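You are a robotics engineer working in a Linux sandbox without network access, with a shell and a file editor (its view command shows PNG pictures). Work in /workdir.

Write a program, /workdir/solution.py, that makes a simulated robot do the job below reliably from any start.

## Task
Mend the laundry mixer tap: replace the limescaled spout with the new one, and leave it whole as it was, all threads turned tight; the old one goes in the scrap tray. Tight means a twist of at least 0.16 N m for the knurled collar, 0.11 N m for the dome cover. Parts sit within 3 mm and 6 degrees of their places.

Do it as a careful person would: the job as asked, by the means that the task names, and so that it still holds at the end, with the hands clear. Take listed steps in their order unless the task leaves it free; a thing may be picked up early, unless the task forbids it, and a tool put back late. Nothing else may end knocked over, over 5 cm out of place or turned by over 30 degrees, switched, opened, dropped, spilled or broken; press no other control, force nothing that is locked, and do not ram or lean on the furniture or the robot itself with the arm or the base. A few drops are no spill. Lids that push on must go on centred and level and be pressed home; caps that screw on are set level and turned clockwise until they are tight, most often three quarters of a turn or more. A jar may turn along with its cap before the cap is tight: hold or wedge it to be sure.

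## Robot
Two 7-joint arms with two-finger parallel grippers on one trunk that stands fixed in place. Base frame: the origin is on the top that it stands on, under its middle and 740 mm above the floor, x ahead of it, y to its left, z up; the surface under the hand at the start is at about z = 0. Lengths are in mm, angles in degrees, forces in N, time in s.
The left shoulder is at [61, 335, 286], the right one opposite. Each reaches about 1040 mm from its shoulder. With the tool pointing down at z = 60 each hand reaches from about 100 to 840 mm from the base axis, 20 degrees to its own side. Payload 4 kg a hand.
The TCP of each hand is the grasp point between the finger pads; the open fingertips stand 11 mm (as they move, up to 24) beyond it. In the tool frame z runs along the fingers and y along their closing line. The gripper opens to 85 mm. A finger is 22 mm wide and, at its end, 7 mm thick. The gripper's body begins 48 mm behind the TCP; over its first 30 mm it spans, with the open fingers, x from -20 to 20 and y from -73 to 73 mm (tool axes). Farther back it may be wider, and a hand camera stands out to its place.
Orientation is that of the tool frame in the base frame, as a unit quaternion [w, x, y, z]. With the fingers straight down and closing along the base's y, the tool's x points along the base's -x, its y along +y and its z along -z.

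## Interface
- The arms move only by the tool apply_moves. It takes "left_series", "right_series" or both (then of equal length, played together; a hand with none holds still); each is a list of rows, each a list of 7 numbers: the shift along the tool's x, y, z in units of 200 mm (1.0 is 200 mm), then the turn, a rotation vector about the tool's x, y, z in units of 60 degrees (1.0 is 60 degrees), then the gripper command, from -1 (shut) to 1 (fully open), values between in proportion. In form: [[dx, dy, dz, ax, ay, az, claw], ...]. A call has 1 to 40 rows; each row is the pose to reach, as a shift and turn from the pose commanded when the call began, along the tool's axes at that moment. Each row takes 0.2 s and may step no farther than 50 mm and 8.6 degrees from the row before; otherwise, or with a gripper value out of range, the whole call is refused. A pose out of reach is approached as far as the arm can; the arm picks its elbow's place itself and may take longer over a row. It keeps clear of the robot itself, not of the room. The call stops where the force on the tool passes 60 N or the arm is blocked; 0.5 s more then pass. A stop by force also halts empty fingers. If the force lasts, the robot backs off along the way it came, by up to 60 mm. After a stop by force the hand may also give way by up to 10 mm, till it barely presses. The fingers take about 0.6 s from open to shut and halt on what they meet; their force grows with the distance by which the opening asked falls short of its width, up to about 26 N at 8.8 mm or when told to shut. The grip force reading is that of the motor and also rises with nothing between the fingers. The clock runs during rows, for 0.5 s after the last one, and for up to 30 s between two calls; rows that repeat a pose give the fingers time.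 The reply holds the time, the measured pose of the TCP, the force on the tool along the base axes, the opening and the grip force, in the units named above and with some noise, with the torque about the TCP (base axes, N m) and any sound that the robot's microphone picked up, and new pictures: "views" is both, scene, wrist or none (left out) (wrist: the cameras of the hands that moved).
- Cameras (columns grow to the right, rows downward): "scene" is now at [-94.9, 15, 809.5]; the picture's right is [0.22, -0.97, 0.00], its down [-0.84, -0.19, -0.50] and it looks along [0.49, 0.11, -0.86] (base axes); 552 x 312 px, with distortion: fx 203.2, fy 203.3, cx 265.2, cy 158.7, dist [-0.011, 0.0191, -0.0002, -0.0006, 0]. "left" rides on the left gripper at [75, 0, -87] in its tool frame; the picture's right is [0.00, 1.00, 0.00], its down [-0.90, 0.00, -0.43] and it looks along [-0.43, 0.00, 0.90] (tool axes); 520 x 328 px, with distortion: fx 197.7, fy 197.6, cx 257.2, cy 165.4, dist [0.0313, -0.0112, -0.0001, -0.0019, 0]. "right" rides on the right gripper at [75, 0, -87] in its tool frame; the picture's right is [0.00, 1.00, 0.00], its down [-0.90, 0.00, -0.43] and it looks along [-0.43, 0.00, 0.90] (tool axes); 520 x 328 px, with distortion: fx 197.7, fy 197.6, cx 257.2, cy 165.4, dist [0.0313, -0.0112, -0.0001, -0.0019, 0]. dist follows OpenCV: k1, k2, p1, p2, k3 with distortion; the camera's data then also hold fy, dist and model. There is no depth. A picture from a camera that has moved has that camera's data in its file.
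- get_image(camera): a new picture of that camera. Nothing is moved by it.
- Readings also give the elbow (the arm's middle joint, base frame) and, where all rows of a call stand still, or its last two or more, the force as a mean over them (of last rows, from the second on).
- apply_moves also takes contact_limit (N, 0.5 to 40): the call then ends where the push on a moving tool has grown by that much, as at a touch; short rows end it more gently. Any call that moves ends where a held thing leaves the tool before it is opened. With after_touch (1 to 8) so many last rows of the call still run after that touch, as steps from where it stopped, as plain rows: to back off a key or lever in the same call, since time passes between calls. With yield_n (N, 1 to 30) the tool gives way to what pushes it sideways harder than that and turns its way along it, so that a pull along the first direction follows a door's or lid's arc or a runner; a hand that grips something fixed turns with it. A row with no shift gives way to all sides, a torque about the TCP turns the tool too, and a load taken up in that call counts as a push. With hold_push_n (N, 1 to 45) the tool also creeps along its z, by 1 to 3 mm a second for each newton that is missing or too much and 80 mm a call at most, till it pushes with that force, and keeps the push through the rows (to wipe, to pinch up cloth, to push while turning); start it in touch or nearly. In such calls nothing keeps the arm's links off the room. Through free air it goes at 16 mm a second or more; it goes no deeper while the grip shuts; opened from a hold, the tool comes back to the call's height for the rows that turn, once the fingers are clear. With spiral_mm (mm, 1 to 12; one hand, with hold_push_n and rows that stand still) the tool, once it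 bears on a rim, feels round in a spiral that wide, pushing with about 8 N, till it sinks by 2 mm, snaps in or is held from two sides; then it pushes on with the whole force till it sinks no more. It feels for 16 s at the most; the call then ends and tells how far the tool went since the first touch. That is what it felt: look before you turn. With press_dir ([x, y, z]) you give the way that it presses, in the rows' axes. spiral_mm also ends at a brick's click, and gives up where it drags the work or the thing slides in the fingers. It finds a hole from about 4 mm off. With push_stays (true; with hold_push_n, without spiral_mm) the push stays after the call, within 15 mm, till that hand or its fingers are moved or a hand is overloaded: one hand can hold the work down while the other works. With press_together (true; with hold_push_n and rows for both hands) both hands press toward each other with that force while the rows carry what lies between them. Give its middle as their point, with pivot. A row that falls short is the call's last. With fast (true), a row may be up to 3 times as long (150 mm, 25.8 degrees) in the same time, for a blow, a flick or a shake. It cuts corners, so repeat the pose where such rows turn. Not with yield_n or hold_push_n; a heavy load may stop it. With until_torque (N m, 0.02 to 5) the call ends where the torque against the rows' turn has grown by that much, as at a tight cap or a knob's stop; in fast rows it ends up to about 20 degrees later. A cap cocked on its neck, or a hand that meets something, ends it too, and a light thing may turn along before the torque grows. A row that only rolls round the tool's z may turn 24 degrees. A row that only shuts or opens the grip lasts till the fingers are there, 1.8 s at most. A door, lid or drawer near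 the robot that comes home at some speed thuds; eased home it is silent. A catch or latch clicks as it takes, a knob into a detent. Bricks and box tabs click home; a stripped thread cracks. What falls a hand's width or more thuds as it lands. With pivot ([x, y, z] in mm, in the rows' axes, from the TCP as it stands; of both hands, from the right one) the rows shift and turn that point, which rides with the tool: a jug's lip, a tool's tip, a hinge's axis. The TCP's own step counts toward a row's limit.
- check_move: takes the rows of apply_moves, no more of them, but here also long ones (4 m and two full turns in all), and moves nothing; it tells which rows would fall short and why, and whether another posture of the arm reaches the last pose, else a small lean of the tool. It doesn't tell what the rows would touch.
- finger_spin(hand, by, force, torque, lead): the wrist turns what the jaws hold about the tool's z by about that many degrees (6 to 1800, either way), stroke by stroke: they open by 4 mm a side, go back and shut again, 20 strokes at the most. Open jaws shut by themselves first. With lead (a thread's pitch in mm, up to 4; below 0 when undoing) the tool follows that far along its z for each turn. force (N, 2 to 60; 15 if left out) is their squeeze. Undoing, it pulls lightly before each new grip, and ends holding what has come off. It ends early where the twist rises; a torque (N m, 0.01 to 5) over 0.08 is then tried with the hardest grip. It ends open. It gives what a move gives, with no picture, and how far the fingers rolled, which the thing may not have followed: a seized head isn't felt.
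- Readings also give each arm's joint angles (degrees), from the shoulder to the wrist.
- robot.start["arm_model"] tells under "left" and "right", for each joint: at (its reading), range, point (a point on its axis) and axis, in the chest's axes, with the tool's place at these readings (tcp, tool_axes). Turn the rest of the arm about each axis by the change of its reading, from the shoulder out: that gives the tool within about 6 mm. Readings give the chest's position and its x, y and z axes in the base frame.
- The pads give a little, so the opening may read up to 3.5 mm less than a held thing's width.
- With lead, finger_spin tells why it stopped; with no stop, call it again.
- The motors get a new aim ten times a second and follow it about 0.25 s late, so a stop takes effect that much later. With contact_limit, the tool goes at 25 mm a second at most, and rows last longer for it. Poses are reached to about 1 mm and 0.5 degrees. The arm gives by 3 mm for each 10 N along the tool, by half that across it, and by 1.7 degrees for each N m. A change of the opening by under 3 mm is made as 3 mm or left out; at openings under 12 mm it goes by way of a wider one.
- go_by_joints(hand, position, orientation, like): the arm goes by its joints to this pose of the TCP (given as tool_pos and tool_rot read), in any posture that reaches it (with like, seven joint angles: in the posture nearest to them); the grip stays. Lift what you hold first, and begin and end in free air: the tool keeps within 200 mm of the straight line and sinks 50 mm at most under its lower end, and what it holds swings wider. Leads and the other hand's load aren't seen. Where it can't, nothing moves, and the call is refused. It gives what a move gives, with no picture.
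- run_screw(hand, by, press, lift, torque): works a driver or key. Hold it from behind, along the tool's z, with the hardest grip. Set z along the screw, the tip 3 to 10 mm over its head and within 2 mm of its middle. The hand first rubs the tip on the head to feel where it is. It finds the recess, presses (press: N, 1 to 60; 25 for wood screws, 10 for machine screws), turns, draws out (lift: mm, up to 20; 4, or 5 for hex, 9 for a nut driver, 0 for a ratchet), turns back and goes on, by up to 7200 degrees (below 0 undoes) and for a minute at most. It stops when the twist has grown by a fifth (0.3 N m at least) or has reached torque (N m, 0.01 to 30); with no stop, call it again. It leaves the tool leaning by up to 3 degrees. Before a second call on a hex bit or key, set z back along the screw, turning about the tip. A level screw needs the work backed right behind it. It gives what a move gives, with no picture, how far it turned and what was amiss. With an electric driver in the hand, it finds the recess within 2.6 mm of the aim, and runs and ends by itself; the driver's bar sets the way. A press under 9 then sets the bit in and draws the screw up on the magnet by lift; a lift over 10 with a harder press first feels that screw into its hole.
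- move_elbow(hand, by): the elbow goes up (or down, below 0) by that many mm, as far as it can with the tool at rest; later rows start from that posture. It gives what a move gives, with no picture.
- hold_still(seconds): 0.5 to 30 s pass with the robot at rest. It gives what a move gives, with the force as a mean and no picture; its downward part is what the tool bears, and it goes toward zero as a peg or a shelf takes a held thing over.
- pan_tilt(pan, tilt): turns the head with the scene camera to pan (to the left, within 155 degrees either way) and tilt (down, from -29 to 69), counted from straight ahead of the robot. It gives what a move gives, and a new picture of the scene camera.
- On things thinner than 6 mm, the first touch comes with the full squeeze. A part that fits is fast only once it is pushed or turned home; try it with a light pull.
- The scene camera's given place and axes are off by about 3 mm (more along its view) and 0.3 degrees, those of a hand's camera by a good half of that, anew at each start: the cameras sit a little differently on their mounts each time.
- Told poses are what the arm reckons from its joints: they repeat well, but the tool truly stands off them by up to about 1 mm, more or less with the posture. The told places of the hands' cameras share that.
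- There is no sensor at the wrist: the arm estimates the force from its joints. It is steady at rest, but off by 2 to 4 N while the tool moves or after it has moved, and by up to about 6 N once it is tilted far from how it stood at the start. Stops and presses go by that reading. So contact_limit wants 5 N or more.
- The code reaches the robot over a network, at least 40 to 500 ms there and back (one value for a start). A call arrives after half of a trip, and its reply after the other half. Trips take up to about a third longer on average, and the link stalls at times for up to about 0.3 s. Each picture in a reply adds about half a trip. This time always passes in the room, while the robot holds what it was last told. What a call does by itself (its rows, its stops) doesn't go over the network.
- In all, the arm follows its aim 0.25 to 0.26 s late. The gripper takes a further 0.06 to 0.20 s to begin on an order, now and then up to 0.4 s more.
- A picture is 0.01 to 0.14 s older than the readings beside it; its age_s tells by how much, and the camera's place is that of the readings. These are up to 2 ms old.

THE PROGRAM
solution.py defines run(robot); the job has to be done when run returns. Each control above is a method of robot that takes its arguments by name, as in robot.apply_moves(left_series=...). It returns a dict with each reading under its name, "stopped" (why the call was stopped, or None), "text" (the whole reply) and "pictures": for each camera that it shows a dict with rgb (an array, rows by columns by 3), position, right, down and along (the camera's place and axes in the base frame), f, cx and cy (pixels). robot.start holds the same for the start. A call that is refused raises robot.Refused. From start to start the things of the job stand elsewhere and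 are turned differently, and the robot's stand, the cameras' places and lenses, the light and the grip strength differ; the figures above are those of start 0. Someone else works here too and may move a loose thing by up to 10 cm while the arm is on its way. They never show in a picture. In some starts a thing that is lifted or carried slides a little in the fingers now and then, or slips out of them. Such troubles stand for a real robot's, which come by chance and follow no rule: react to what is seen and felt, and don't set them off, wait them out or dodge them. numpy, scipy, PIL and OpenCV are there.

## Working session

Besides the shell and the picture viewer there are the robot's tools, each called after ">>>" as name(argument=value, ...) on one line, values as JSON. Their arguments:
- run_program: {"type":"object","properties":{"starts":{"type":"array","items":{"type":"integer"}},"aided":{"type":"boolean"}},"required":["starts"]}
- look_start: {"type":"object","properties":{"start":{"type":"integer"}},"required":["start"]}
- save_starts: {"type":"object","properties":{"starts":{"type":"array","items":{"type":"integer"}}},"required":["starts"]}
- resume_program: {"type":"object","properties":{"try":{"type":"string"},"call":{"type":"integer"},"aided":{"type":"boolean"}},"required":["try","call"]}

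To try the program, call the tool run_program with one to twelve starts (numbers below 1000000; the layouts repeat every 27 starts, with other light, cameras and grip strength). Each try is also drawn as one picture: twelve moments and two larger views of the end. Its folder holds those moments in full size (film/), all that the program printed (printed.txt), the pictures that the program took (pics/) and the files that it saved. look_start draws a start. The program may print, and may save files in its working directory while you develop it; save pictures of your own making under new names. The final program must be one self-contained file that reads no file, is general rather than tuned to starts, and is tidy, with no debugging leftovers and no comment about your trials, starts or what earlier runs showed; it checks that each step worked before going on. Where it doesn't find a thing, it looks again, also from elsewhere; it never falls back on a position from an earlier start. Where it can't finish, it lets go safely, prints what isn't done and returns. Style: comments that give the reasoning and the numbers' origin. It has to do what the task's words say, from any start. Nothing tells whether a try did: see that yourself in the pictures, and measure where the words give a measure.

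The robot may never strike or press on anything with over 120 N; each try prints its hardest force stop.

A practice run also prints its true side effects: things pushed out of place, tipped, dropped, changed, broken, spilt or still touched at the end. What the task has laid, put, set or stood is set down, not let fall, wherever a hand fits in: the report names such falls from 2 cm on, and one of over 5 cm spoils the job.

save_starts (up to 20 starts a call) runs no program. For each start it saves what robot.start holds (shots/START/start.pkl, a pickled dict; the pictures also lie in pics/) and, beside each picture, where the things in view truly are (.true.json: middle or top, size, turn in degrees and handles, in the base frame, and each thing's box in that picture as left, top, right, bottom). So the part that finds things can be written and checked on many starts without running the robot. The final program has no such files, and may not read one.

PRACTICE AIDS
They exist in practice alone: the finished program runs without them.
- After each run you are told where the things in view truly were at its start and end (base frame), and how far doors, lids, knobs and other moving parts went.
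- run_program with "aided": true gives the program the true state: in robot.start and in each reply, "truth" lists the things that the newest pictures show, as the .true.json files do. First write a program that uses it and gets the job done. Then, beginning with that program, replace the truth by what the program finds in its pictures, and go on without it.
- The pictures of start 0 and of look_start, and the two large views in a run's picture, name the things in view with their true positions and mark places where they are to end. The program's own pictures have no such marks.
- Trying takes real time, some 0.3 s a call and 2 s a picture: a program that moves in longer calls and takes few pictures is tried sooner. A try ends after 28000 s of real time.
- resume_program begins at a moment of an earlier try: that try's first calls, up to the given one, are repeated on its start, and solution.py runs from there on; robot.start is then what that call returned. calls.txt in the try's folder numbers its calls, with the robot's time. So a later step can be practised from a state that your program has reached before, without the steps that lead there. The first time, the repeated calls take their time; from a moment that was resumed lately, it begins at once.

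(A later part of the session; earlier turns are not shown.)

```bash
cd /workdir && cat src/b_things.py src/c_arm.py
```

```text
# ---------------------------------------------------------------- the things
# A part's own frame has its origin in the middle of its lower rim and x along its lever or tube.
# Upright chrome walls mirror the table and show no edge, so chrome outlines keep to the faces' rims.

def steep(eye):
    """Whether the eye sees a face of the thing rather than its side."""
    return abs(eye[2]) > 0.7 * np.hypot(eye[0], eye[1])


def plate_outline(_eye):
    return oblong(74.7, 104.7, PLATE_TOP, 30)


def screwed_plate_outline(eye):
    screws = [rim(3.7, PLATE_TOP + 0.5, 12) + [[x, y, 0], 0 * UP] for x in (-55, 55) for y in (-75, 75)]
    return np.concatenate([plate_outline(eye), *screws])


def stem_outline(_eye):
    return oblong(4.5, 4.5, STEM_TOP, 8, trim=1)


def sleeve_outline(eye):
    if not steep(eye):
        return drum(23.8, SLEEVE, eye)
    near = SLEEVE * (eye[2] > 0)
    return np.concatenate([rim(23.8, near), rim(20.2, near)])


def bore_outline(_eye):
    """The sleeve's lower rim, seen down its bore."""
    return rim(20.5, 0)


def tube_outline(eye, radius=8.7):
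    """The tube is 21 thick, but in chrome only 17.4 of that show."""
    return rod((35, 0, 31.4), (140, 0, 63.5), radius, eye, 30)


def spout_outline(eye, radius=8.7):
    outlet = [] if steep(eye) else [rod((160, 0, 58), (169, 0, 34), radius, eye, 5)]
    return np.concatenate([sleeve_outline(eye), tube_outline(eye, radius), *outlet])


def handle_outline(eye):
    """The hub has a red and a blue dot on its top and the square socket below."""
    lever = rod((25, 0, 23.5), (97, 0, 37.5), np.array([2.5, 8.3, 2.5]), eye, 18)
    if not steep(eye):
        return np.concatenate([drum(22.5, 26, eye), lever])
    end = line((98, -7, 38.5), (98, 7, 38.5), 6)
    if eye[2] < 0:
        return np.concatenate([rim(22.5, 0), oblong(4.8, 4.8, 0, 3), lever, end])
    dots = [rim(2.7, 27, 8) + [[6.3, y, 0], 0 * UP] for y in (-5.1, 5.1)]
    return np.concatenate([rim(22, 23)[3:-2], *dots, lever, end])


def dome_outline(eye):
    if not steep(eye):
        return np.concatenate([drum(24, 13, eye), rim(12, 18, 12)])
    return np.concatenate([rim(20.7, 14.5), rim(12.3, 17.5)] if eye[2] > 0 else [rim(24, 0), rim(19.5, 0), rim(12, 18)])


def collar_outline(eye):
    return band(23.7, 19.5, 12, eye)


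def ring_outline(eye):
    return band(25, 20.5, 8, eye)


TUBE_MIDDLE = np.array([65.0, 0.0, 40.5])       # on the tube's axis, near a spout's centre of mass


def tube_grip(roll):
    """A spout taken by its tube, with the camera over the sleeve.

    The tube is round, so the hand may roll about it to gain reach. It lies 9 mm beyond the TCP, on the pads.
    """
    R = tool_axes(180) @ turned(roll * np.array([0.956, 0.0, 0.292]))
    return Pose(TUBE_MIDDLE - 9 * R[:, 2], R)


@dataclass(eq=False)
class Thing:
    name: str
    outline: object
    grip: Pose          # the tool's pose in the thing's frame when it is taken for work
    width: float        # between the pads in that grip
    length: int         # how far its lever or tube stands out; 0 if it is round
    height: float
    lies: tuple         # pitch and roll of the ways it can lie on a flat top, the upright one first
    pinch: tuple        # a place for the fingers that leaves room for the other hand's grip
    girth: tuple        # its width there, and by how much that varies with its lie
    seat: float         # height of its lower rim on the tap
    turns: int = 0      # of its thread

    @property
    def grip_z(self):
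        return self.grip.p[2]

    def depth(self, R):
        """How far its lowest point is below its origin in this attitude."""
        return -(self.outline(R.T @ [0, 1e4, 0])[:, 0] @ R[2]).min()

    def rests(self, grounds=(0,), leans=(0,)):
        """Its lies on grounds of these heights, with one end raised or lowered by these angles."""
        attitudes = [turned([0, pitch + lean, 0]) @ turned([roll, 0, 0]) for pitch, roll in self.lies for lean in leans]
        rests = [Pose((z + self.depth(R)) * UP, R) for R in attitudes for z in grounds]
        return rests + [flat(SLEEVE_ON_STAND)] * (self is NEW_SPOUT)

    def any_rests(self):
        """Where it may end after a fall: on or against the table, the stand or the plate; a spout also on the tap."""
        rests = self.rests((0, 25, PLATE_TOP), (0, -13, 13) if self.length else (0, 30))
        if self not in PARTS:
            rests += [flat(SLEEVE_ON_TAP)]
            rests += [Pose(z * UP, turned([0, pitch, 0])) for z in (110, 125, 140, 155) for pitch in (8, 22)]
        return rests

    def lie(self, pose, ground=0.0):
        """The plain rest that a pose is within 7 mm and 8 degrees of, or None."""
        rests = self.rests([ground])
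        return next((rest for rest in rests if abs(rest.p[2] - pose.p[2]) < 7 and rest.R[2] @ pose.R[2] > 0.99), None)

    def support(self, views, pose, end_hidden=False):
        """The round end is much the same in all things, so a lever or tube has to show by itself as well."""
        def piece(eye, far):
            samples = self.outline(eye)
            return samples[(apart(samples[:, 0], 0) > 26) == far]

        return min(fit(views, functools.partial(piece, far=far), pose, [1, 1, 1, 0, 0, 0], reaches=(2, 1.5))[1]
                   for far in {end_hidden, bool(self.length)})


def small_part(name, outline, width, height, margin, seat, turns=0, lies=((0, 0),)):
    """A round part is taken by its wall, with the fingertips a margin above its lower rim and what lies below."""
    grip = hand((margin + tip_length(width)) * UP, 90)
    return Thing(name, outline, grip, width, 0, height, lies, (0, 0, height / 2), (width, 3.5), seat, turns)


def new_or_old_spout(name, radius):
    lies = ((12, 0), (5, 90), (5, -90), (-8, 180))
    outline = functools.partial(spout_outline, radius=radius)
    return Thing(name, outline, tube_grip(0), 21, 182, 78, lies, (112, 0, 55), (21, 3.5), SLEEVE_ON_TAP)


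HANDLE = Thing("handle", handle_outline, hand((4 + tip_length(45)) * UP, 180), 45, 98, 40,
               lies=((0, 0), (8, 90), (8, -90), (-6, 180)), pinch=(58, 0, 30), girth=(11, 9), seat=171)
DOME = small_part("dome cover", dome_outline, 48, 18, 2.0, seat=151, turns=2, lies=((0, 0), (0, 180)))
COLLAR = small_part("collar", collar_outline, 47, 12, 1.5, seat=139, turns=3)
RING = small_part("glide ring", ring_outline, 50, 8, 1.2, seat=130.5)
PARTS = (HANDLE, DOME, COLLAR, RING)
OLD_SPOUT, NEW_SPOUT = new_or_old_spout("old spout", 10.5), new_or_old_spout("new spout", 8.7)


def warmth(view):
    return view.colour[..., 1] + view.colour[..., 2]


def redness(view):
    """1 on the tray, whose red over green is at least 0.75 where that of wood is below 0.55."""
    return np.clip((view.colour[..., 1] - 0.55 - 0.5 * view.colour[..., 2]) / 0.2, 0, 1)


def woodness(view):
    """1 on the table, which is the warmest large area whatever the light; grey things are 0.65 less warm."""
    table = np.percentile(warmth(view)[(view.clear > 0) & (redness(view) == 0) & (view.rgb[..., 0] > 60)], 90)
    share = 1 - (table - warmth(view)) / 0.65
    glare = np.clip((view.rgb[..., 0] - 235) / 15, 0, 1)      # sunlit wood burns out and loses its colour
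    return np.maximum(np.clip((share - 0.35) / 0.3, 0, 1), glare) * (1 - redness(view))


def yellowness(view):
    return view.colour[..., 2]


def shown(views, image_of, pose, points):
    """The mean of an image at some points of a thing."""
    values = []
    for view in views:
        pixels = view.project(pose.place(points))
        values.append(view.read(image_of(view), pixels)[view.sees(pixels)])
    values = np.concatenate(values)
    return float(values.mean()) if len(values) else 0.0


def stands_out(views, pose, inside, around):
    """How well a grey thing with wood round it is seen here; this tells it from the leaflet's drawings."""
    grey = 1 - shown(views, woodness, pose, inside) - shown(views, redness, pose, inside)
    return grey * shown(views, woodness, pose, around)


def is_brass(views, pose):
    """The collar is yellower than any ground, by 0.4 than wood; the other parts are less so or the same."""
    wall, ground = (shown(views, yellowness, pose, rim(radius, z)[:, 0]) for radius, z in ((21.6, 11), (36, 0)))
    return wall - ground > 0.15


# Each finder's bound lies about midway between the scores of the right thing and of a wrong one.

def find_plate(views):
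    border = plate_outline(None)[:, 0]
    found = search(views, plate_outline, (400, 0), 450, [flat(0)], np.arange(0, 180, 4), cell=5.0, count=12)
    score, pose = best((score * stands_out(views, pose, border * [0.8, 0.85, 1], border * [1.25, 1.15, 1]), pose)
                       for score, pose in found)
    LOG('PLATE', round(score, 2), pose)
    return pose if score > 0.25 else None


def find_tray(views, centre, radius):
    chart, headings = Chart(centre, radius + 160, 4.0), np.arange(0, 180, 3)
    evidence = chart.blend(views, lambda view: redness(view) - 0.5 * woodness(view), 18)
    scores = np.array([chart.box_means(evidence, 270, 160, heading) for heading in headings])
    score, pose = next(chart.peaks(scores, headings, 1))
    LOG('TRAY', round(score, 2), pose)
    return pose.raised_to(TRAY_FLOOR) if score > 0.4 and apart(pose.p, at(centre, 0)) < radius + 20 else None


def find_stand(views, centre, radius):
    """The new spout on its wooden stand."""
    tube = line((40, 0, 43), (130, 0, 70), 10)[:, 0]
    board = np.concatenate([line((30, y, 0), (130, y, 0), 10)[:, 0] for y in (-30, 30)])
    found = search(views, spout_outline, centre, radius, [flat(SLEEVE_ON_STAND)], np.arange(0, 360, 4), 2.5, 6)
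    score, pose = best((score * (0.4 + 0.6 * stands_out(views, pose, tube, board)), pose) for score, pose in found)
    LOG('SPOUT', round(score, 2), pose)
    return pose if score > 0.35 else None


def find_again(view, thing, pose):
    """The exact pose of a thing in a close picture, or None if it no longer lies within 10 mm of the given one.

    The search goes farther than that, since a thing that has been moved a little still half fits its old place.
    """
    headings = pose.heading + (np.arange(-6, 7, 2) if thing.length else np.zeros(1))
    samples = thing.outline(pose.inverse().place(view.position))
    _, found = search([view], lambda _eye: samples, pose.p, 40, [pose.rest], headings, cell=1.0)[0]
    found, support, _ = fit([view], thing.outline, found, [2, 2, 0, 0, 0, 3 * bool(thing.length)])
    LOG('NADIR', thing.name, round(support, 2), found)
    return found if support > 0.45 and apart(found.p, pose.p) < 10 else None


# ---------------------------------------------------------------- one arm

class Arm:
    """Moves in the base frame. The pose last commanded is kept as aim, heading and lean.

    The heading is not wrapped: the last joint turns 175 degrees either way from the bearing, the
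    direction from the shoulder to the tool, so the way round to a new heading matters.
    """

    def __init__(self, robot, side):
        self.robot, self.side = robot, side
        self.sign = 1 if side == "left" else -1
        self.shoulder = np.array([61.0, 335.0 * self.sign, 286.0])
        self.holding = None                         # the opening at which it took what it holds
        self.mount, self.axis = np.zeros(6), None   # its camera's correction, and the tap's axis as it sees it
        self.read(robot.start)
        self.claw = min(1.0, self.opening / 42.5 - 1)
        self.take_bearings()

    def read(self, reply):
        def get(key):
            return np.array(reply[f"{self.side}_{key}"], float)

        w, x, y, z = get("tool_rot")
        self.R = Rotation.from_quat([x, y, z, w]).as_matrix()
        self.pos, self.force, self.moment = get("tool_pos"), get("ft_force"), get("moment")
        self.joints, self.opening, self.text = get("joint angles"), float(get("opening")), reply["text"]

    def adopt(self):
        """Take the measured pose as the commanded one, as the robot does after a stop."""
        self.aim = self.pos.copy()
        heading, self.lean = heading_and_lean(self.R)
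        self.heading += wrap(heading - self.heading)

    def take_bearings(self):
        self.heading = self.bearing(self.pos) - self.sign * self.joints[6]
        self.adopt()

    def check_hold(self):
        if self.holding and (self.opening < max(self.holding - 5, 1.5) or "left the tool" in self.text):
            self.holding = None
            raise Lost("it slipped out of the fingers", self.pos)

    @property
    def pose(self):
        return Pose(self.pos, self.R)

    @property
    def sideways(self):
        return np.linalg.norm(self.lean) > 40

    def bearing(self, p):
        return heading_of(p - self.shoulder)

    def unwound(self, pose):
        heading, lean = heading_and_lean(pose.R)
        bearing = self.bearing(pose.p)
        return pose.p, bearing + wrap(heading - bearing), lean

    def roll(self, pose):
        return abs(self.unwound(pose)[1] - self.bearing(pose.p))

    def trespass(self, p):
        """How far a place lies within 300 mm of the other arm's shoulder. The robot stops at about 150 from it."""
        return np.maximum(300 - apart(p, self.shoulder * [1, -1, 1]), 0)

    def strain(self, pose):
        """0 for an easy pose, infinite out of reach. The wrist gets from 245 to 730 mm away from the shoulder."""
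        span = np.linalg.norm(pose.p - WRIST * pose.R[:, 2] - self.shoulder)
        strain = abs(span - 480) / 240 + (self.roll(pose) / 160) ** 3 + (self.trespass(pose.p) / 100) ** 3
        return strain if 256 < span < 715 else np.inf

    def within_reach(self, p):
        """The nearest place at that height which a tool pointing down reaches, away from the arm's own foot."""
        farthest = np.sqrt(710 ** 2 - (p[2] + WRIST - self.shoulder[2]) ** 2)
        return at(self.shoulder, p[2]) + np.clip(apart(p, self.shoulder), 220, farthest) * along(self.bearing(p))

    def reachable(self, pose):
        return pose if np.isfinite(self.strain(pose)) else Pose(self.within_reach(pose.p), pose.R)

    def reaches(self, route):
        """Whether the robot itself says that it can follow these poses."""
        stations = [(self.aim, self.heading, self.lean)]
        for pose in route:
            last, goal = stations[-1], self.unwound(pose)
            n = int(abs(goal[1] - last[1]) // 60) + 1
            stations += [self._between(last, goal, k / n) for k in range(1, n + 1)]
        try:
            return "fall short" not in self.robot.check_move(**self._rows(stations[1:]))["text"]
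        except self.robot.Refused:
            return False

    @staticmethod
    def _between(a, b, share):
        return tuple(u + share * (v - u) for u, v in zip(a, b))

    def _rows(self, stations):
        back, rows, turn = tool_axes(self.heading, self.lean).T, [], np.zeros(3)
        for p, heading, lean in stations:
            last, turn = turn, rotvec_of(back @ tool_axes(heading, lean))
            if np.linalg.norm(turn - last) > 180:       # past half a turn the rotation vector has to keep its way round
                turn *= 1 - 360 / np.linalg.norm(turn)
            rows.append([*(back @ (p - self.aim) / 200), *(turn / 60), self.claw])
        return {self.side + "_series": rows}

    def _play(self, stations, **options):
        reply = self.robot.apply_moves(**self._rows(stations), **options)
        self.read(reply)
        start, (self.aim, self.heading, self.lean) = self.aim, stations[-1]
        stop = reply["stopped"] or ("out of reach" if "out of reach" in self.text else None)
        way = self.aim - start
        if stop and "on the row's line" in self.text and way @ way > 0.01:
            self.aim = start + way * ((self.pos - start) @ way) / (way @ way)
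        elif stop:
            self.adopt()
        self.check_hold()
        return stop

    def move(self, p=None, heading=None, lean=None, step=35.0, turn=8.0, **options):
        """A straight move in rows of at most step mm and turn degrees. Gives why it stopped early, or None."""
        start = (self.aim, self.heading, self.lean)
        goal = tuple(old if new is None else new for old, new in zip(start, (p, heading, lean)))
        angle = abs(goal[1] - self.heading) + np.linalg.norm(goal[2] - self.lean)
        n = max(1, int(np.ceil(max(np.linalg.norm(goal[0] - self.aim) / step, angle / turn))))
        speeds = np.r_[0.3, 0.7, np.ones(n - 1), 0.7, 0.3] if step > 15 and n > 1 else np.ones(n)
        stations = [self._between(start, goal, share) for share in np.cumsum(speeds) / speeds.sum()]
        per_call = int(min(40, 170 * n / max(angle, 1.0)))      # a row's rotation vector has to stay under 180
        for k in range(0, len(stations), per_call):
            stop = self._play(stations[k:k + per_call], **options)
            if stop:
                return stop
        return None

    def go(self, pose):
        stop = self.move(*self.unwound(pose))
        if stop:
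            raise Trouble(f"the {self.side} arm did not arrive: {stop}")
        self.aim = self.aim + 0.15 * (self.pos - self.aim)      # so that the kept aim cannot drift from the robot's

    def rise(self, z):
        """Straight up, and toward the shoulder only where the reach runs out, once the low things are passed."""
        goal = self.reachable(Pose(at(self.aim, z), self.R)).p
        for p in [at(self.aim, min(z, 120))] * int(apart(goal, self.aim) > 0) + [goal]:
            if self.aim[2] < p[2] - 1 and self.move(p):
                raise Trouble(f"the {self.side} arm could not rise")

    def lift_elbow(self):
        """The elbow sinks sideways as the wrist turns to and fro; high up it is clear of the room."""
        if abs(self.joints[2]) > 45:
            self.read(self.robot.move_elbow(hand=self.side, by=250))
            self.check_hold()

    def travel(self, pose, z=CLEAR_Z):
        """Up to z, across, and down to the pose. A hand that comes from higher up crosses above the leaflet."""
        self.rise(z)
        self.lift_elbow()
        self.go(self.reachable(pose.raised_to(max(z, pose.p[2], min(self.aim[2], LOOK_Z)))))
        self.lift_elbow()
        if np.linalg.norm(pose.p - self.aim) > 1:
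            self.go(pose)

    def swing(self, pose):
        """Turn the tool far by the joints, which keeps the elbow up. In one go it would sag more than is allowed."""
        for tool in hand(*self._between((self.aim, self.heading, self.lean), self.unwound(pose), 0.5)), pose:
            x, y, z, w = Rotation.from_matrix(tool.R).as_quat()
            like = [-self.sign * self.bearing(tool.p - WRIST * tool.R[:, 2]), 10, 0, 100, 0, 70, 0]
            goal = {"position": list(tool.p), "orientation": [w, x, y, z], "like": like}
            self.read(self.robot.go_by_joints(hand=self.side, **goal))
            self.take_bearings()
            self.check_hold()

    def line_up(self, pose):
        """Come down the last 8 mm to a pose, taking out on the way what the arm stands off sideways."""
        p, heading, lean = self.unwound(pose)
        self.move(p + 8 * UP, self.heading + wrap(heading - self.heading), lean, step=12)
        for above in (4.0, 0.0):
            self.move(p + above * UP - at(self.pos - self.aim, 0), step=12)

    def lower(self, z, step=2.0):
        """Down to z or till something bears, and gives the height. A brush stops a call too, so it tries again."""
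        for _ in range(12):
            before = self.pos[2]
            self.move(at(self.aim, z), step=step, contact_limit=7)
            self.aim[2], step = self.pos[2], min(step, 2.0)
            if self.pos[2] < z + 1 or before - self.pos[2] < 1:
                break
        return self.pos[2]

    def wriggle(self):
        """Feel round for the bore with a thing that bears on an edge."""
        self._play([(self.aim, self.heading, self.lean)] * 2, hold_push_n=10, spiral_mm=3,
                   press_dir=list(self.R.T @ -UP))
        self.adopt()

    def look(self):
        return View(self.robot.get_image(camera=self.side)["pictures"][self.side], self.opening, self.mount)

    def jaws(self, opening):
        self.holding = None
        self.claw = float(np.clip(opening / 42.5 - 1, -1, 1))
        self._play([(self.aim, self.heading, self.lean)])

    def grasp(self, width, slack=3.5):
        """Shut the jaws, and tell whether they hold something that wide; the pads give by up to 3.5 mm."""
        self.jaws(0)
        self.holding = self.opening if abs(self.opening - width) < slack else None
        return bool(self.holding)
```

```bash
cd /workdir && sed -n 1,400p src/d_job.py
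```

```text
# ---------------------------------------------------------------- room

class Obstacle:
    """Something with a top, and a distance to it as seen from above."""

    def room(self, points, R, width=48):
        """What a hand leaves free beside it as it comes down to these points and shuts on something that wide."""
        discs = [(0, 0, -60, 45), (0, 0, -150, 45), (CAMERA_OFFSET, 0, -60, 30)]      # tool x, y, z, and radius
        for side in (-1, 1):    # fingertips, shut and open; then fingers and knuckles
            discs += [(x, side * (opening / 2 + 4), 25, 7) for x in (-5, 5) for opening in (width, width + PLAY)]
            discs += [(0, side * ((width + PLAY) / 2 + 15), -10, 14), (0, side * 53, -35, 22)]
        room = np.full(points.shape[:-1], 100.0)
        for *offset, radius in discs:
            centres = points + R @ offset
            room = np.where(centres[..., 2] < self.top + 5, np.minimum(room, self.distance(centres) - radius), room)
        return room


@dataclass
class Block(Obstacle):
    pose: Pose
    back: float
    front: float
    half_width: float
    top: float
    rounding: float = 0     # a margin all round

    def distance(self, points):
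        local = (points - self.pose.p) @ turned(self.pose.heading * UP)
        dx = np.maximum(np.maximum(self.back - local[..., 0], local[..., 0] - self.front), 0)
        return np.hypot(dx, np.maximum(abs(local[..., 1]) - self.half_width, 0)) - self.rounding


class Clutter(Obstacle):
    """All that is neither bare table nor a known thing. It is taken to be as high as the leaflet."""
    top = 270.0

    def __init__(self, views, centre, known):
        self.chart = Chart(centre, 600, 5.0)
        covered = self.chart.blend(views, woodness, 0) < 0.45
        covered &= np.min([block.distance(self.chart.points) for block in known], axis=0) > 30
        covered = cv2.morphologyEx(covered.astype(np.uint8), cv2.MORPH_OPEN, np.ones((4, 4)))
        self.distances = cv2.distanceTransform(1 - covered, cv2.DIST_L2, 5) * self.chart.cell

    def distance(self, points):
        cells = (points - self.chart.points[0, 0])[..., 1::-1] / self.chart.cell
        return View.read(self.distances, cells.reshape(-1, 2)).reshape(points.shape[:-1])


def footprint(thing, pose):
    return Block(pose, 0, max(0, thing.length - 20), 0, pose.p[2] + thing.height, rounding=25)


# ---------------------------------------------------------------- the job

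class Job:
    def __init__(self, robot):
        self.robot = robot
        self.arms = [Arm(robot, "left"), Arm(robot, "right")]
        self.arm = self.worker = self.arms[0]       # the arm over the table, and the one chosen for the small parts
        self.tap = self.tray = self.stand = self.clutter = None
        self.before = []                # pictures of the untouched scene
        self.screwed = {DOME, COLLAR}
        self.laid = {}                  # poses of the loose things
        self.load = None                # the thing that is carried, the rest to lay it in, and the grip
        self.stray = None               # where to seek the thing in work, while its pose is not known
        self.misses = []                # pinches that found nothing: the thing's place, the arm and its fingertips
        self.unfit = []                 # spots that turned out not to be free, or not to serve
        self.inverted = False           # whether the collar, whose faces look alike, was felt to be upside down

    def steps(self):
        return [("find the tap, the tray and the new spout", self.survey, None),
                *((f"take off the {part.name}", self.remove, part) for part in PARTS),
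                ("put the old spout in the tray", self.scrap, OLD_SPOUT),
                ("fit the new spout", self.fit_spout, NEW_SPOUT),
                *((f"put back the {part.name}", self.refit, part) for part in (RING, COLLAR, DOME)),
                ("set the spout straight", self.straighten, NEW_SPOUT),
                ("put back the handle", self.refit, HANDLE)]

    def insist(self, step, thing):
        """Do a step. After a trouble let go, find again what has strayed, and begin the step anew."""
        for attempt in range(10):
            try:
                if attempt:
                    self.let_go()
                if self.stray is not None:
                    self.recover(thing)
                step(thing)
                return True
            except (Trouble, self.robot.Refused) as trouble:
                print(f"{thing.name if thing else 'survey'}: {trouble}")
                LOG('TROUBLE', thing and thing.name, repr(trouble))
                if isinstance(trouble, Lost):
                    self.stray = trouble.near
        return False

    def let_go(self):
        for arm in self.arms:
            if arm.sideways:
                self.park(arm)
        if self.load and self.arm.holding:
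            self.stray = self.lay_down(over=Clutter.top).p
        self.load = None
        self.arm.jaws(self.arm.opening + PLAY)
        self.arm.rise(LOOK_Z)

    def withdraw(self):
        for _ in range(3):
            with contextlib.suppress(Trouble, self.robot.Refused):
                self.let_go()
                self.park(self.arm)
                return

    # ---- finding the way about

    def park(self, arm):
        """High at its own side, where the other arm has the 200 mm of room that the robot keeps."""
        place = np.array([300.0, 440.0 * arm.sign, 420.0])
        if arm.sideways:
            arm.swing(hand(place, arm.bearing(place)))
        else:
            arm.travel(hand(place, arm.bearing(place)), z=max(arm.aim[2], 330))

    def use(self, arm):
        if arm is not self.arm:
            self.park(self.arm)
        self.arm = arm
        if arm.axis is not None:
            self.tap = Pose(arm.axis, self.tap.R)
        return arm

    def circle(self, centre, z, turns=(-120, 0, 120), out=0):
        """Pictures from several headings, with the camera so far out from the centre."""
        arm, views = self.arm, []
        for heading in arm.bearing(centre) + np.array(turns) * (1 if arm.heading < arm.bearing(centre) else -1):
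            pose = camera_over(centre + out * along(heading), z, heading)
            with contextlib.suppress(Trouble):      # a picture from short of its place serves as well
                arm.travel(Pose(arm.within_reach(pose.p), pose.R), z if views or not out else LOOK_Z)
            views.append(arm.look())
        return views

    def surround(self, place, z=LOOK_Z):
        """A place from three sides, so that heights show and the tap hides nothing from all of them."""
        def effort(arm):
            return abs(apart(place, arm.shoulder) - 430) + 3 * arm.trespass(place) - 100 * (arm is self.arm)

        self.use(min(self.arms, key=effort)).jaws(85)
        return self.circle(place, z, out=0.37 * z)

    def places(self, near):
        """Where to look: near the given place, then all over the table. Each look covers 170 mm round it."""
        places = [at((x, y), 0) for x in (150, 400, 650) for y in range(-500, 501, 250)]
        return [np.clip(near, (120, -550, 0), (700, 550, 0))] + sorted(places, key=lambda p: apart(p, near))

    def hunt(self, name, find, near):
        for place in self.places(near):
            found = find(self.surround(place), place, 170)
            if found is not None:
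                return found
        raise Trouble(f"cannot find the {name}")

    def fit_plate(self, views, plate):
        """Seen from opposite headings, an error of the camera's mount shifts the plate both ways and so shows."""
        outline = screwed_plate_outline
        _, plate = search(views, outline, plate.p, 25, [flat(0)], plate.heading + np.arange(-6, 7), cell=1.5)[0]
        plate, support, mount = fit(views, outline, plate, [2, 2, 0, 0, 0, 1], [1.5, 1.5, 2.5, 0.2, 0.2, 0.2])
        LOG('FITPLATE', round(support, 2), plate, np.round(mount, 2))
        if support < 0.45:
            return None
        self.arm.mount += mount
        return plate

    def sight_stem(self):
        """The parts have about 1 mm of play, and each arm is off by as much: each has to see the axis for itself."""
        for z in (260, 240):
            if self.arm.axis is None:
                self.arm.jaws(85)
                views = self.circle(self.tap.p, z)
                self.fit_plate(views, self.tap)
                _, tap = search(views, stem_outline, self.tap.p, 6, [flat(0)], [self.tap.heading], cell=0.75)[0]
                tap, support, mount = fit(views, stem_outline, tap, [1, 1, 0, 0, 0, 0], [1, 1, 0, 0, 0, 0])
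                LOG('STEM', self.arm.side, round(support, 2), tap, np.round(mount, 2))
                if support > 0.55:
                    self.tap, self.arm.axis = tap, tap.p
                    self.arm.mount += mount
        if self.arm.axis is None:
            raise Trouble("cannot see the tap's stem")

    def overviews(self):
        yield View(self.robot.get_image(camera="scene")["pictures"]["scene"])
        for pan, tilt in ((0, 60), (35, 55), (-35, 55), (0, 40)):
            yield View(self.robot.pan_tilt(pan=pan, tilt=tilt)["pictures"]["scene"])

    def survey(self, _):
        for arm in self.arms:
            self.park(arm)
        for overview in self.overviews():
            plate = find_plate([overview])
            if plate is not None:
                self.arm = min(self.arms, key=lambda arm: apart(arm.shoulder, plate.p))
                self.before = self.circle(plate.p, 350, (-135, -45, 45, 135))
                plate = self.fit_plate(self.before, plate)
                if plate is not None:
                    break
                self.park(self.arm)
        else:
            raise Trouble("cannot find the tap")
        ends = plate.heading, plate.heading + 180      # lever and spout point along the plate's short side
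        _, handle = search(self.before, handle_outline, plate.p, 2, [flat(HANDLE.seat)], ends)[0]
        self.tap = Pose(plate.p, handle.R)
        LOG('TAP', round(_, 2), self.tap)
        views = self.before + [overview]
        self.tray = find_tray(views, self.tap.p, 450) or self.hunt("scrap tray", find_tray, self.tap.p)
        glimpse = find_stand(self.before, self.tap.p, 400) or find_stand([overview], self.tap.p, 400) or self.tap
        self.stand = self.laid[NEW_SPOUT] = self.hunt("new spout", find_stand, glimpse.place([50, 0, 0]))
        self.clutter = Clutter(views, self.tap.p, self.blocks())
        self.worker = min(self.arms, key=self.labour)
        LOG('WORKER', self.worker.side)

    def blocks(self, without=None):
        """The plate, the tap with its spout, the stand, the tray's floor and walls, and the loose things."""
        blocks = [Block(self.tap, -75, 75, 105, PLATE_TOP), Block(self.tap, -25, 25, 25, 210),
                  Block(self.tap, 0, 182, 12, 210), Block(self.stand, -45, 182, 40, 25),
                  Block(self.tray, -135, 135, 80, TRAY_FLOOR)]
        for side in (-1, 1):
            blocks += [Block(self.tray, 133 * side - 2, 133 * side + 2, 80, 28),
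                       Block(self.tray @ Pose.level([0, 78 * side, 0]), -135, 135, 2, 28)]
        blocks += [footprint(thing, pose) for thing, pose in self.laid.items() if thing is not without]
        return blocks + [self.clutter] * bool(self.clutter)

    def choose_spot(self, arm, thing, tool, blocks):
        """The cost and place of the best spot to lay a thing, with the tool's pose given from that place.

        The cost is the way from the tap in mm, plus surcharges for the ends of the arm's reach, the
        nearness of the robot's own trunk and other arm, a turned wrist, and less than 25 mm of room.
        """
        points = Chart(self.tap.p, 450, 10.0).points.reshape(-1, 3)
        points = points[(abs(apart(points, arm.shoulder) - 475) < 195) & (points[:, 0] > 100)]
        bearings = np.array([arm.bearing(p) for p in points])
        effort = (apart(points, self.tap.p) + 3 * np.maximum(abs(apart(points, arm.shoulder) - 470) - 120, 0)
                  + 3 * np.maximum(260 - apart(points, 0), 0) + 6 * arm.trespass(points))
        room = np.min([block.room(points + tool.p[2] * UP, tool_axes(heading))
                       for block in blocks for heading in range(0, 360, 45)], axis=0)
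        options = []
        for heading in range(0, 360, 30):
            origins = points - at(turned(heading * UP) @ tool.p, 0)
            free = np.min([room] + [block.distance(origins + r * along(heading)) - 30
                                    for block in blocks for r in range(0, thing.length, 42)], axis=0)
            turn = np.maximum(*(abs(wrap(heading + held.heading - bearings)) for held in (tool, thing.grip)))
            cost = effort + 0.3 * turn + 8 * np.maximum(25 - free, 0) + 1e4 * ((free < 3) | (turn > 100))
            options.append((-cost.min(), Pose.level(origins[cost.argmin()], heading)))
        gain, spot = best(options)
        return -gain, spot

    def labour(self, arm):
        """What it would cost this arm to take the handle and to lay out all four parts."""
        total, blocks = 300 * arm.strain(self.on_tap(HANDLE) @ HANDLE.grip), self.blocks()
        for part in PARTS:
            cost, spot = self.choose_spot(arm, part, part.grip, blocks)
            blocks.append(footprint(part, spot))
            total += cost
        return total

    # ---- taking and laying

    def on_tap(self, thing):
        return self.tap.raised_to(thing.seat)

    def take(self, tool, width, lead=20.0):
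        """Down round a thing, feeling the way, and shut the jaws on it."""
        self.arm.line_up(tool.shifted(lead * UP))
        return self.arm.lower(tool.p[2], step=4) < tool.p[2] + 2.5 and self.arm.grasp(width)

    def lift(self, thing, grip, z):
        """Draw a thing up gently; once it is free it counts as carried. A spout weighs 4 of the 14 N."""
        self.load = None
        self.laid.pop(thing, None)
        if self.arm.move(at(self.arm.aim, z), step=4, contact_limit=14):
            raise Trouble("it does not come free")
        attitude = (self.arm.pose @ grip.inverse()).rest.R
        self.load = thing, Pose(thing.depth(attitude) * UP, attitude), grip

    def lay_down(self, over=STEM_TOP):
        """Carry the load over things that high to a free spot, and let go only once the table bears it."""
        arm, (thing, rest, grip) = self.arm, self.load
        cost, spot = self.choose_spot(arm, thing, rest @ grip, self.blocks() + self.unfit)
        if cost > 1e4:
            raise Trouble("there is no free spot for it")
        tool = spot @ rest @ grip
        arm.travel(tool.shifted(30 * UP), z=over + 20 + tool.p[2])
        gap = arm.lower(tool.p[2] - 20) - tool.p[2]
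        LOG('LAID', thing.name, round(gap, 1), spot)
        if gap > 2 * SLIDE:
            self.unfit.append(footprint(thing, spot))
            raise Trouble("something is in the way on the table")
        arm.jaws(arm.opening + 18)
        self.load = None
        arm.rise(100)
        return spot @ rest

    def approach(self, thing, pose):
        """The best (merit, arm, tool pose) for taking an upright thing; the merit is about the room in mm."""
        blocks, options = self.blocks(without=thing), []
        for turn in np.arange(0, 360, 360 if thing.length else 15):
            tool = pose.spun(turn) @ thing.grip
            stations = [tool, camera_over(pose.p, tool.p[2] + 90, tool.heading)]
            room = min(20, *(block.room(station.p, station.R, thing.width) for block in blocks for station in stations))
            stations += [self.on_tap(thing) @ thing.grip] * (thing is HANDLE)
            for arm in self.arms:
                if max(arm.roll(station) for station in stations) < 165:
                    strain = max(arm.strain(station) for station in stations)
                    options.append((room - strain + 2 * (arm is self.worker), arm, tool))
        return best(options + [(-np.inf, self.worker, tool)])

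    def look_at(self, thing):
        """Bring a laid thing's pose up to date: someone may have moved it."""
        pose = find_again(self.arm.look(), thing, self.laid[thing])
        if pose is None:
            raise Lost("it no longer lies where it was", self.laid[thing].p)
        self.laid[thing] = pose
        return pose

    def slide_on(self, thing, grip, z):
        """Lower a thing on the tap till the TCP is at about z, and give by how much it ends above that.

        Where it hangs up, feel round for the bore for as long as that gains anything.
        """
        arm, start, gaps = self.arm, self.arm.aim[2], [np.inf] * 2
        while True:
            gaps.append(arm.lower(z - 8, step=3) - z)
            LOG('SEAT', round(gaps[-1], 1), np.round(arm.force, 1))
            if gaps[-1] < SLIDE:
                arm.jaws(max(thing.width + 14, 45))
                self.load = None
                return gaps[-1]
            if gaps[-3] - gaps[-1] < 8:
                break
            arm.wriggle()
        self.lift(thing, grip, start)
        raise Trouble("it does not go on")

    # ---- the small parts

    def grip_on_tap(self, part, roll=0):
        """The handle is taken in line with its lever, a round part with the wrist rolled from its middle."""
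        tool = self.on_tap(part) @ part.grip
        return tool if part.length else hand(tool.p, self.arm.bearing(tool.p) + roll)

    def unscrew(self, part):
        """In strokes of a third of a turn, rising with the thread. A free part follows a short pull."""
        arm = self.arm
        start, z = arm.heading, arm.aim[2]
        for stroke in range(1, 3 * part.turns + 7):
            if arm.move(at(arm.aim, z + stroke * PITCH / 3), start + 120, turn=12, step=10):
                raise Trouble("it does not turn")
            if stroke >= 3 * part.turns - 1:
                low = arm.pos[2]
                arm.move(arm.aim + 2.5 * UP)
                if arm.pos[2] - low > 1.5:
                    self.screwed.remove(part)
                    return
                arm.move(arm.aim - 2.5 * UP)
            arm.jaws(part.width + 14)
            arm.move(heading=start, turn=12, step=10)
            arm.lift_elbow()
            if not arm.grasp(part.width):
                raise Trouble("the fingers lost it")
        raise Trouble("it does not come off its thread")

    def take_off(self, part):
        """Tells whether the part was on the tap."""
        arm = self.use(self.worker)
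        if part is not HANDLE:
            self.sight_stem()
        tool = self.grip_on_tap(part, -60 * bool(part.turns))
        arm.travel(tool.raised_to(CLEAR_Z))
        arm.jaws(part.width + PLAY)
        if not self.take(tool, part.width):
            return False
        if part in self.screwed:
            self.unscrew(part)
        if part is HANDLE:      # its snap lets go at up to 19 N, within a few mm
            arm.move(arm.aim + 12 * UP, step=1)
        self.lift(part, part.grip, STEM_TOP + 20 + part.grip_z)
        return True

    def remove(self, part):
        if part not in self.laid:
            if not self.take_off(part):
                raise Lost("the fingers did not find it on the tap", self.tap.p)
            self.laid[part] = self.lay_down()

    def pick_up(self, part):
        _, arm, tool = self.approach(part, self.laid[part])
        self.use(arm)
        self.sight_stem()
        arm.jaws(part.width + PLAY)
        arm.travel(camera_over(tool.p, part.grip_z + 90, tool.heading))
        pose = self.look_at(part)
        tool = pose @ part.grip if part.length else hand(at(pose.p, part.grip_z), tool.heading)
```

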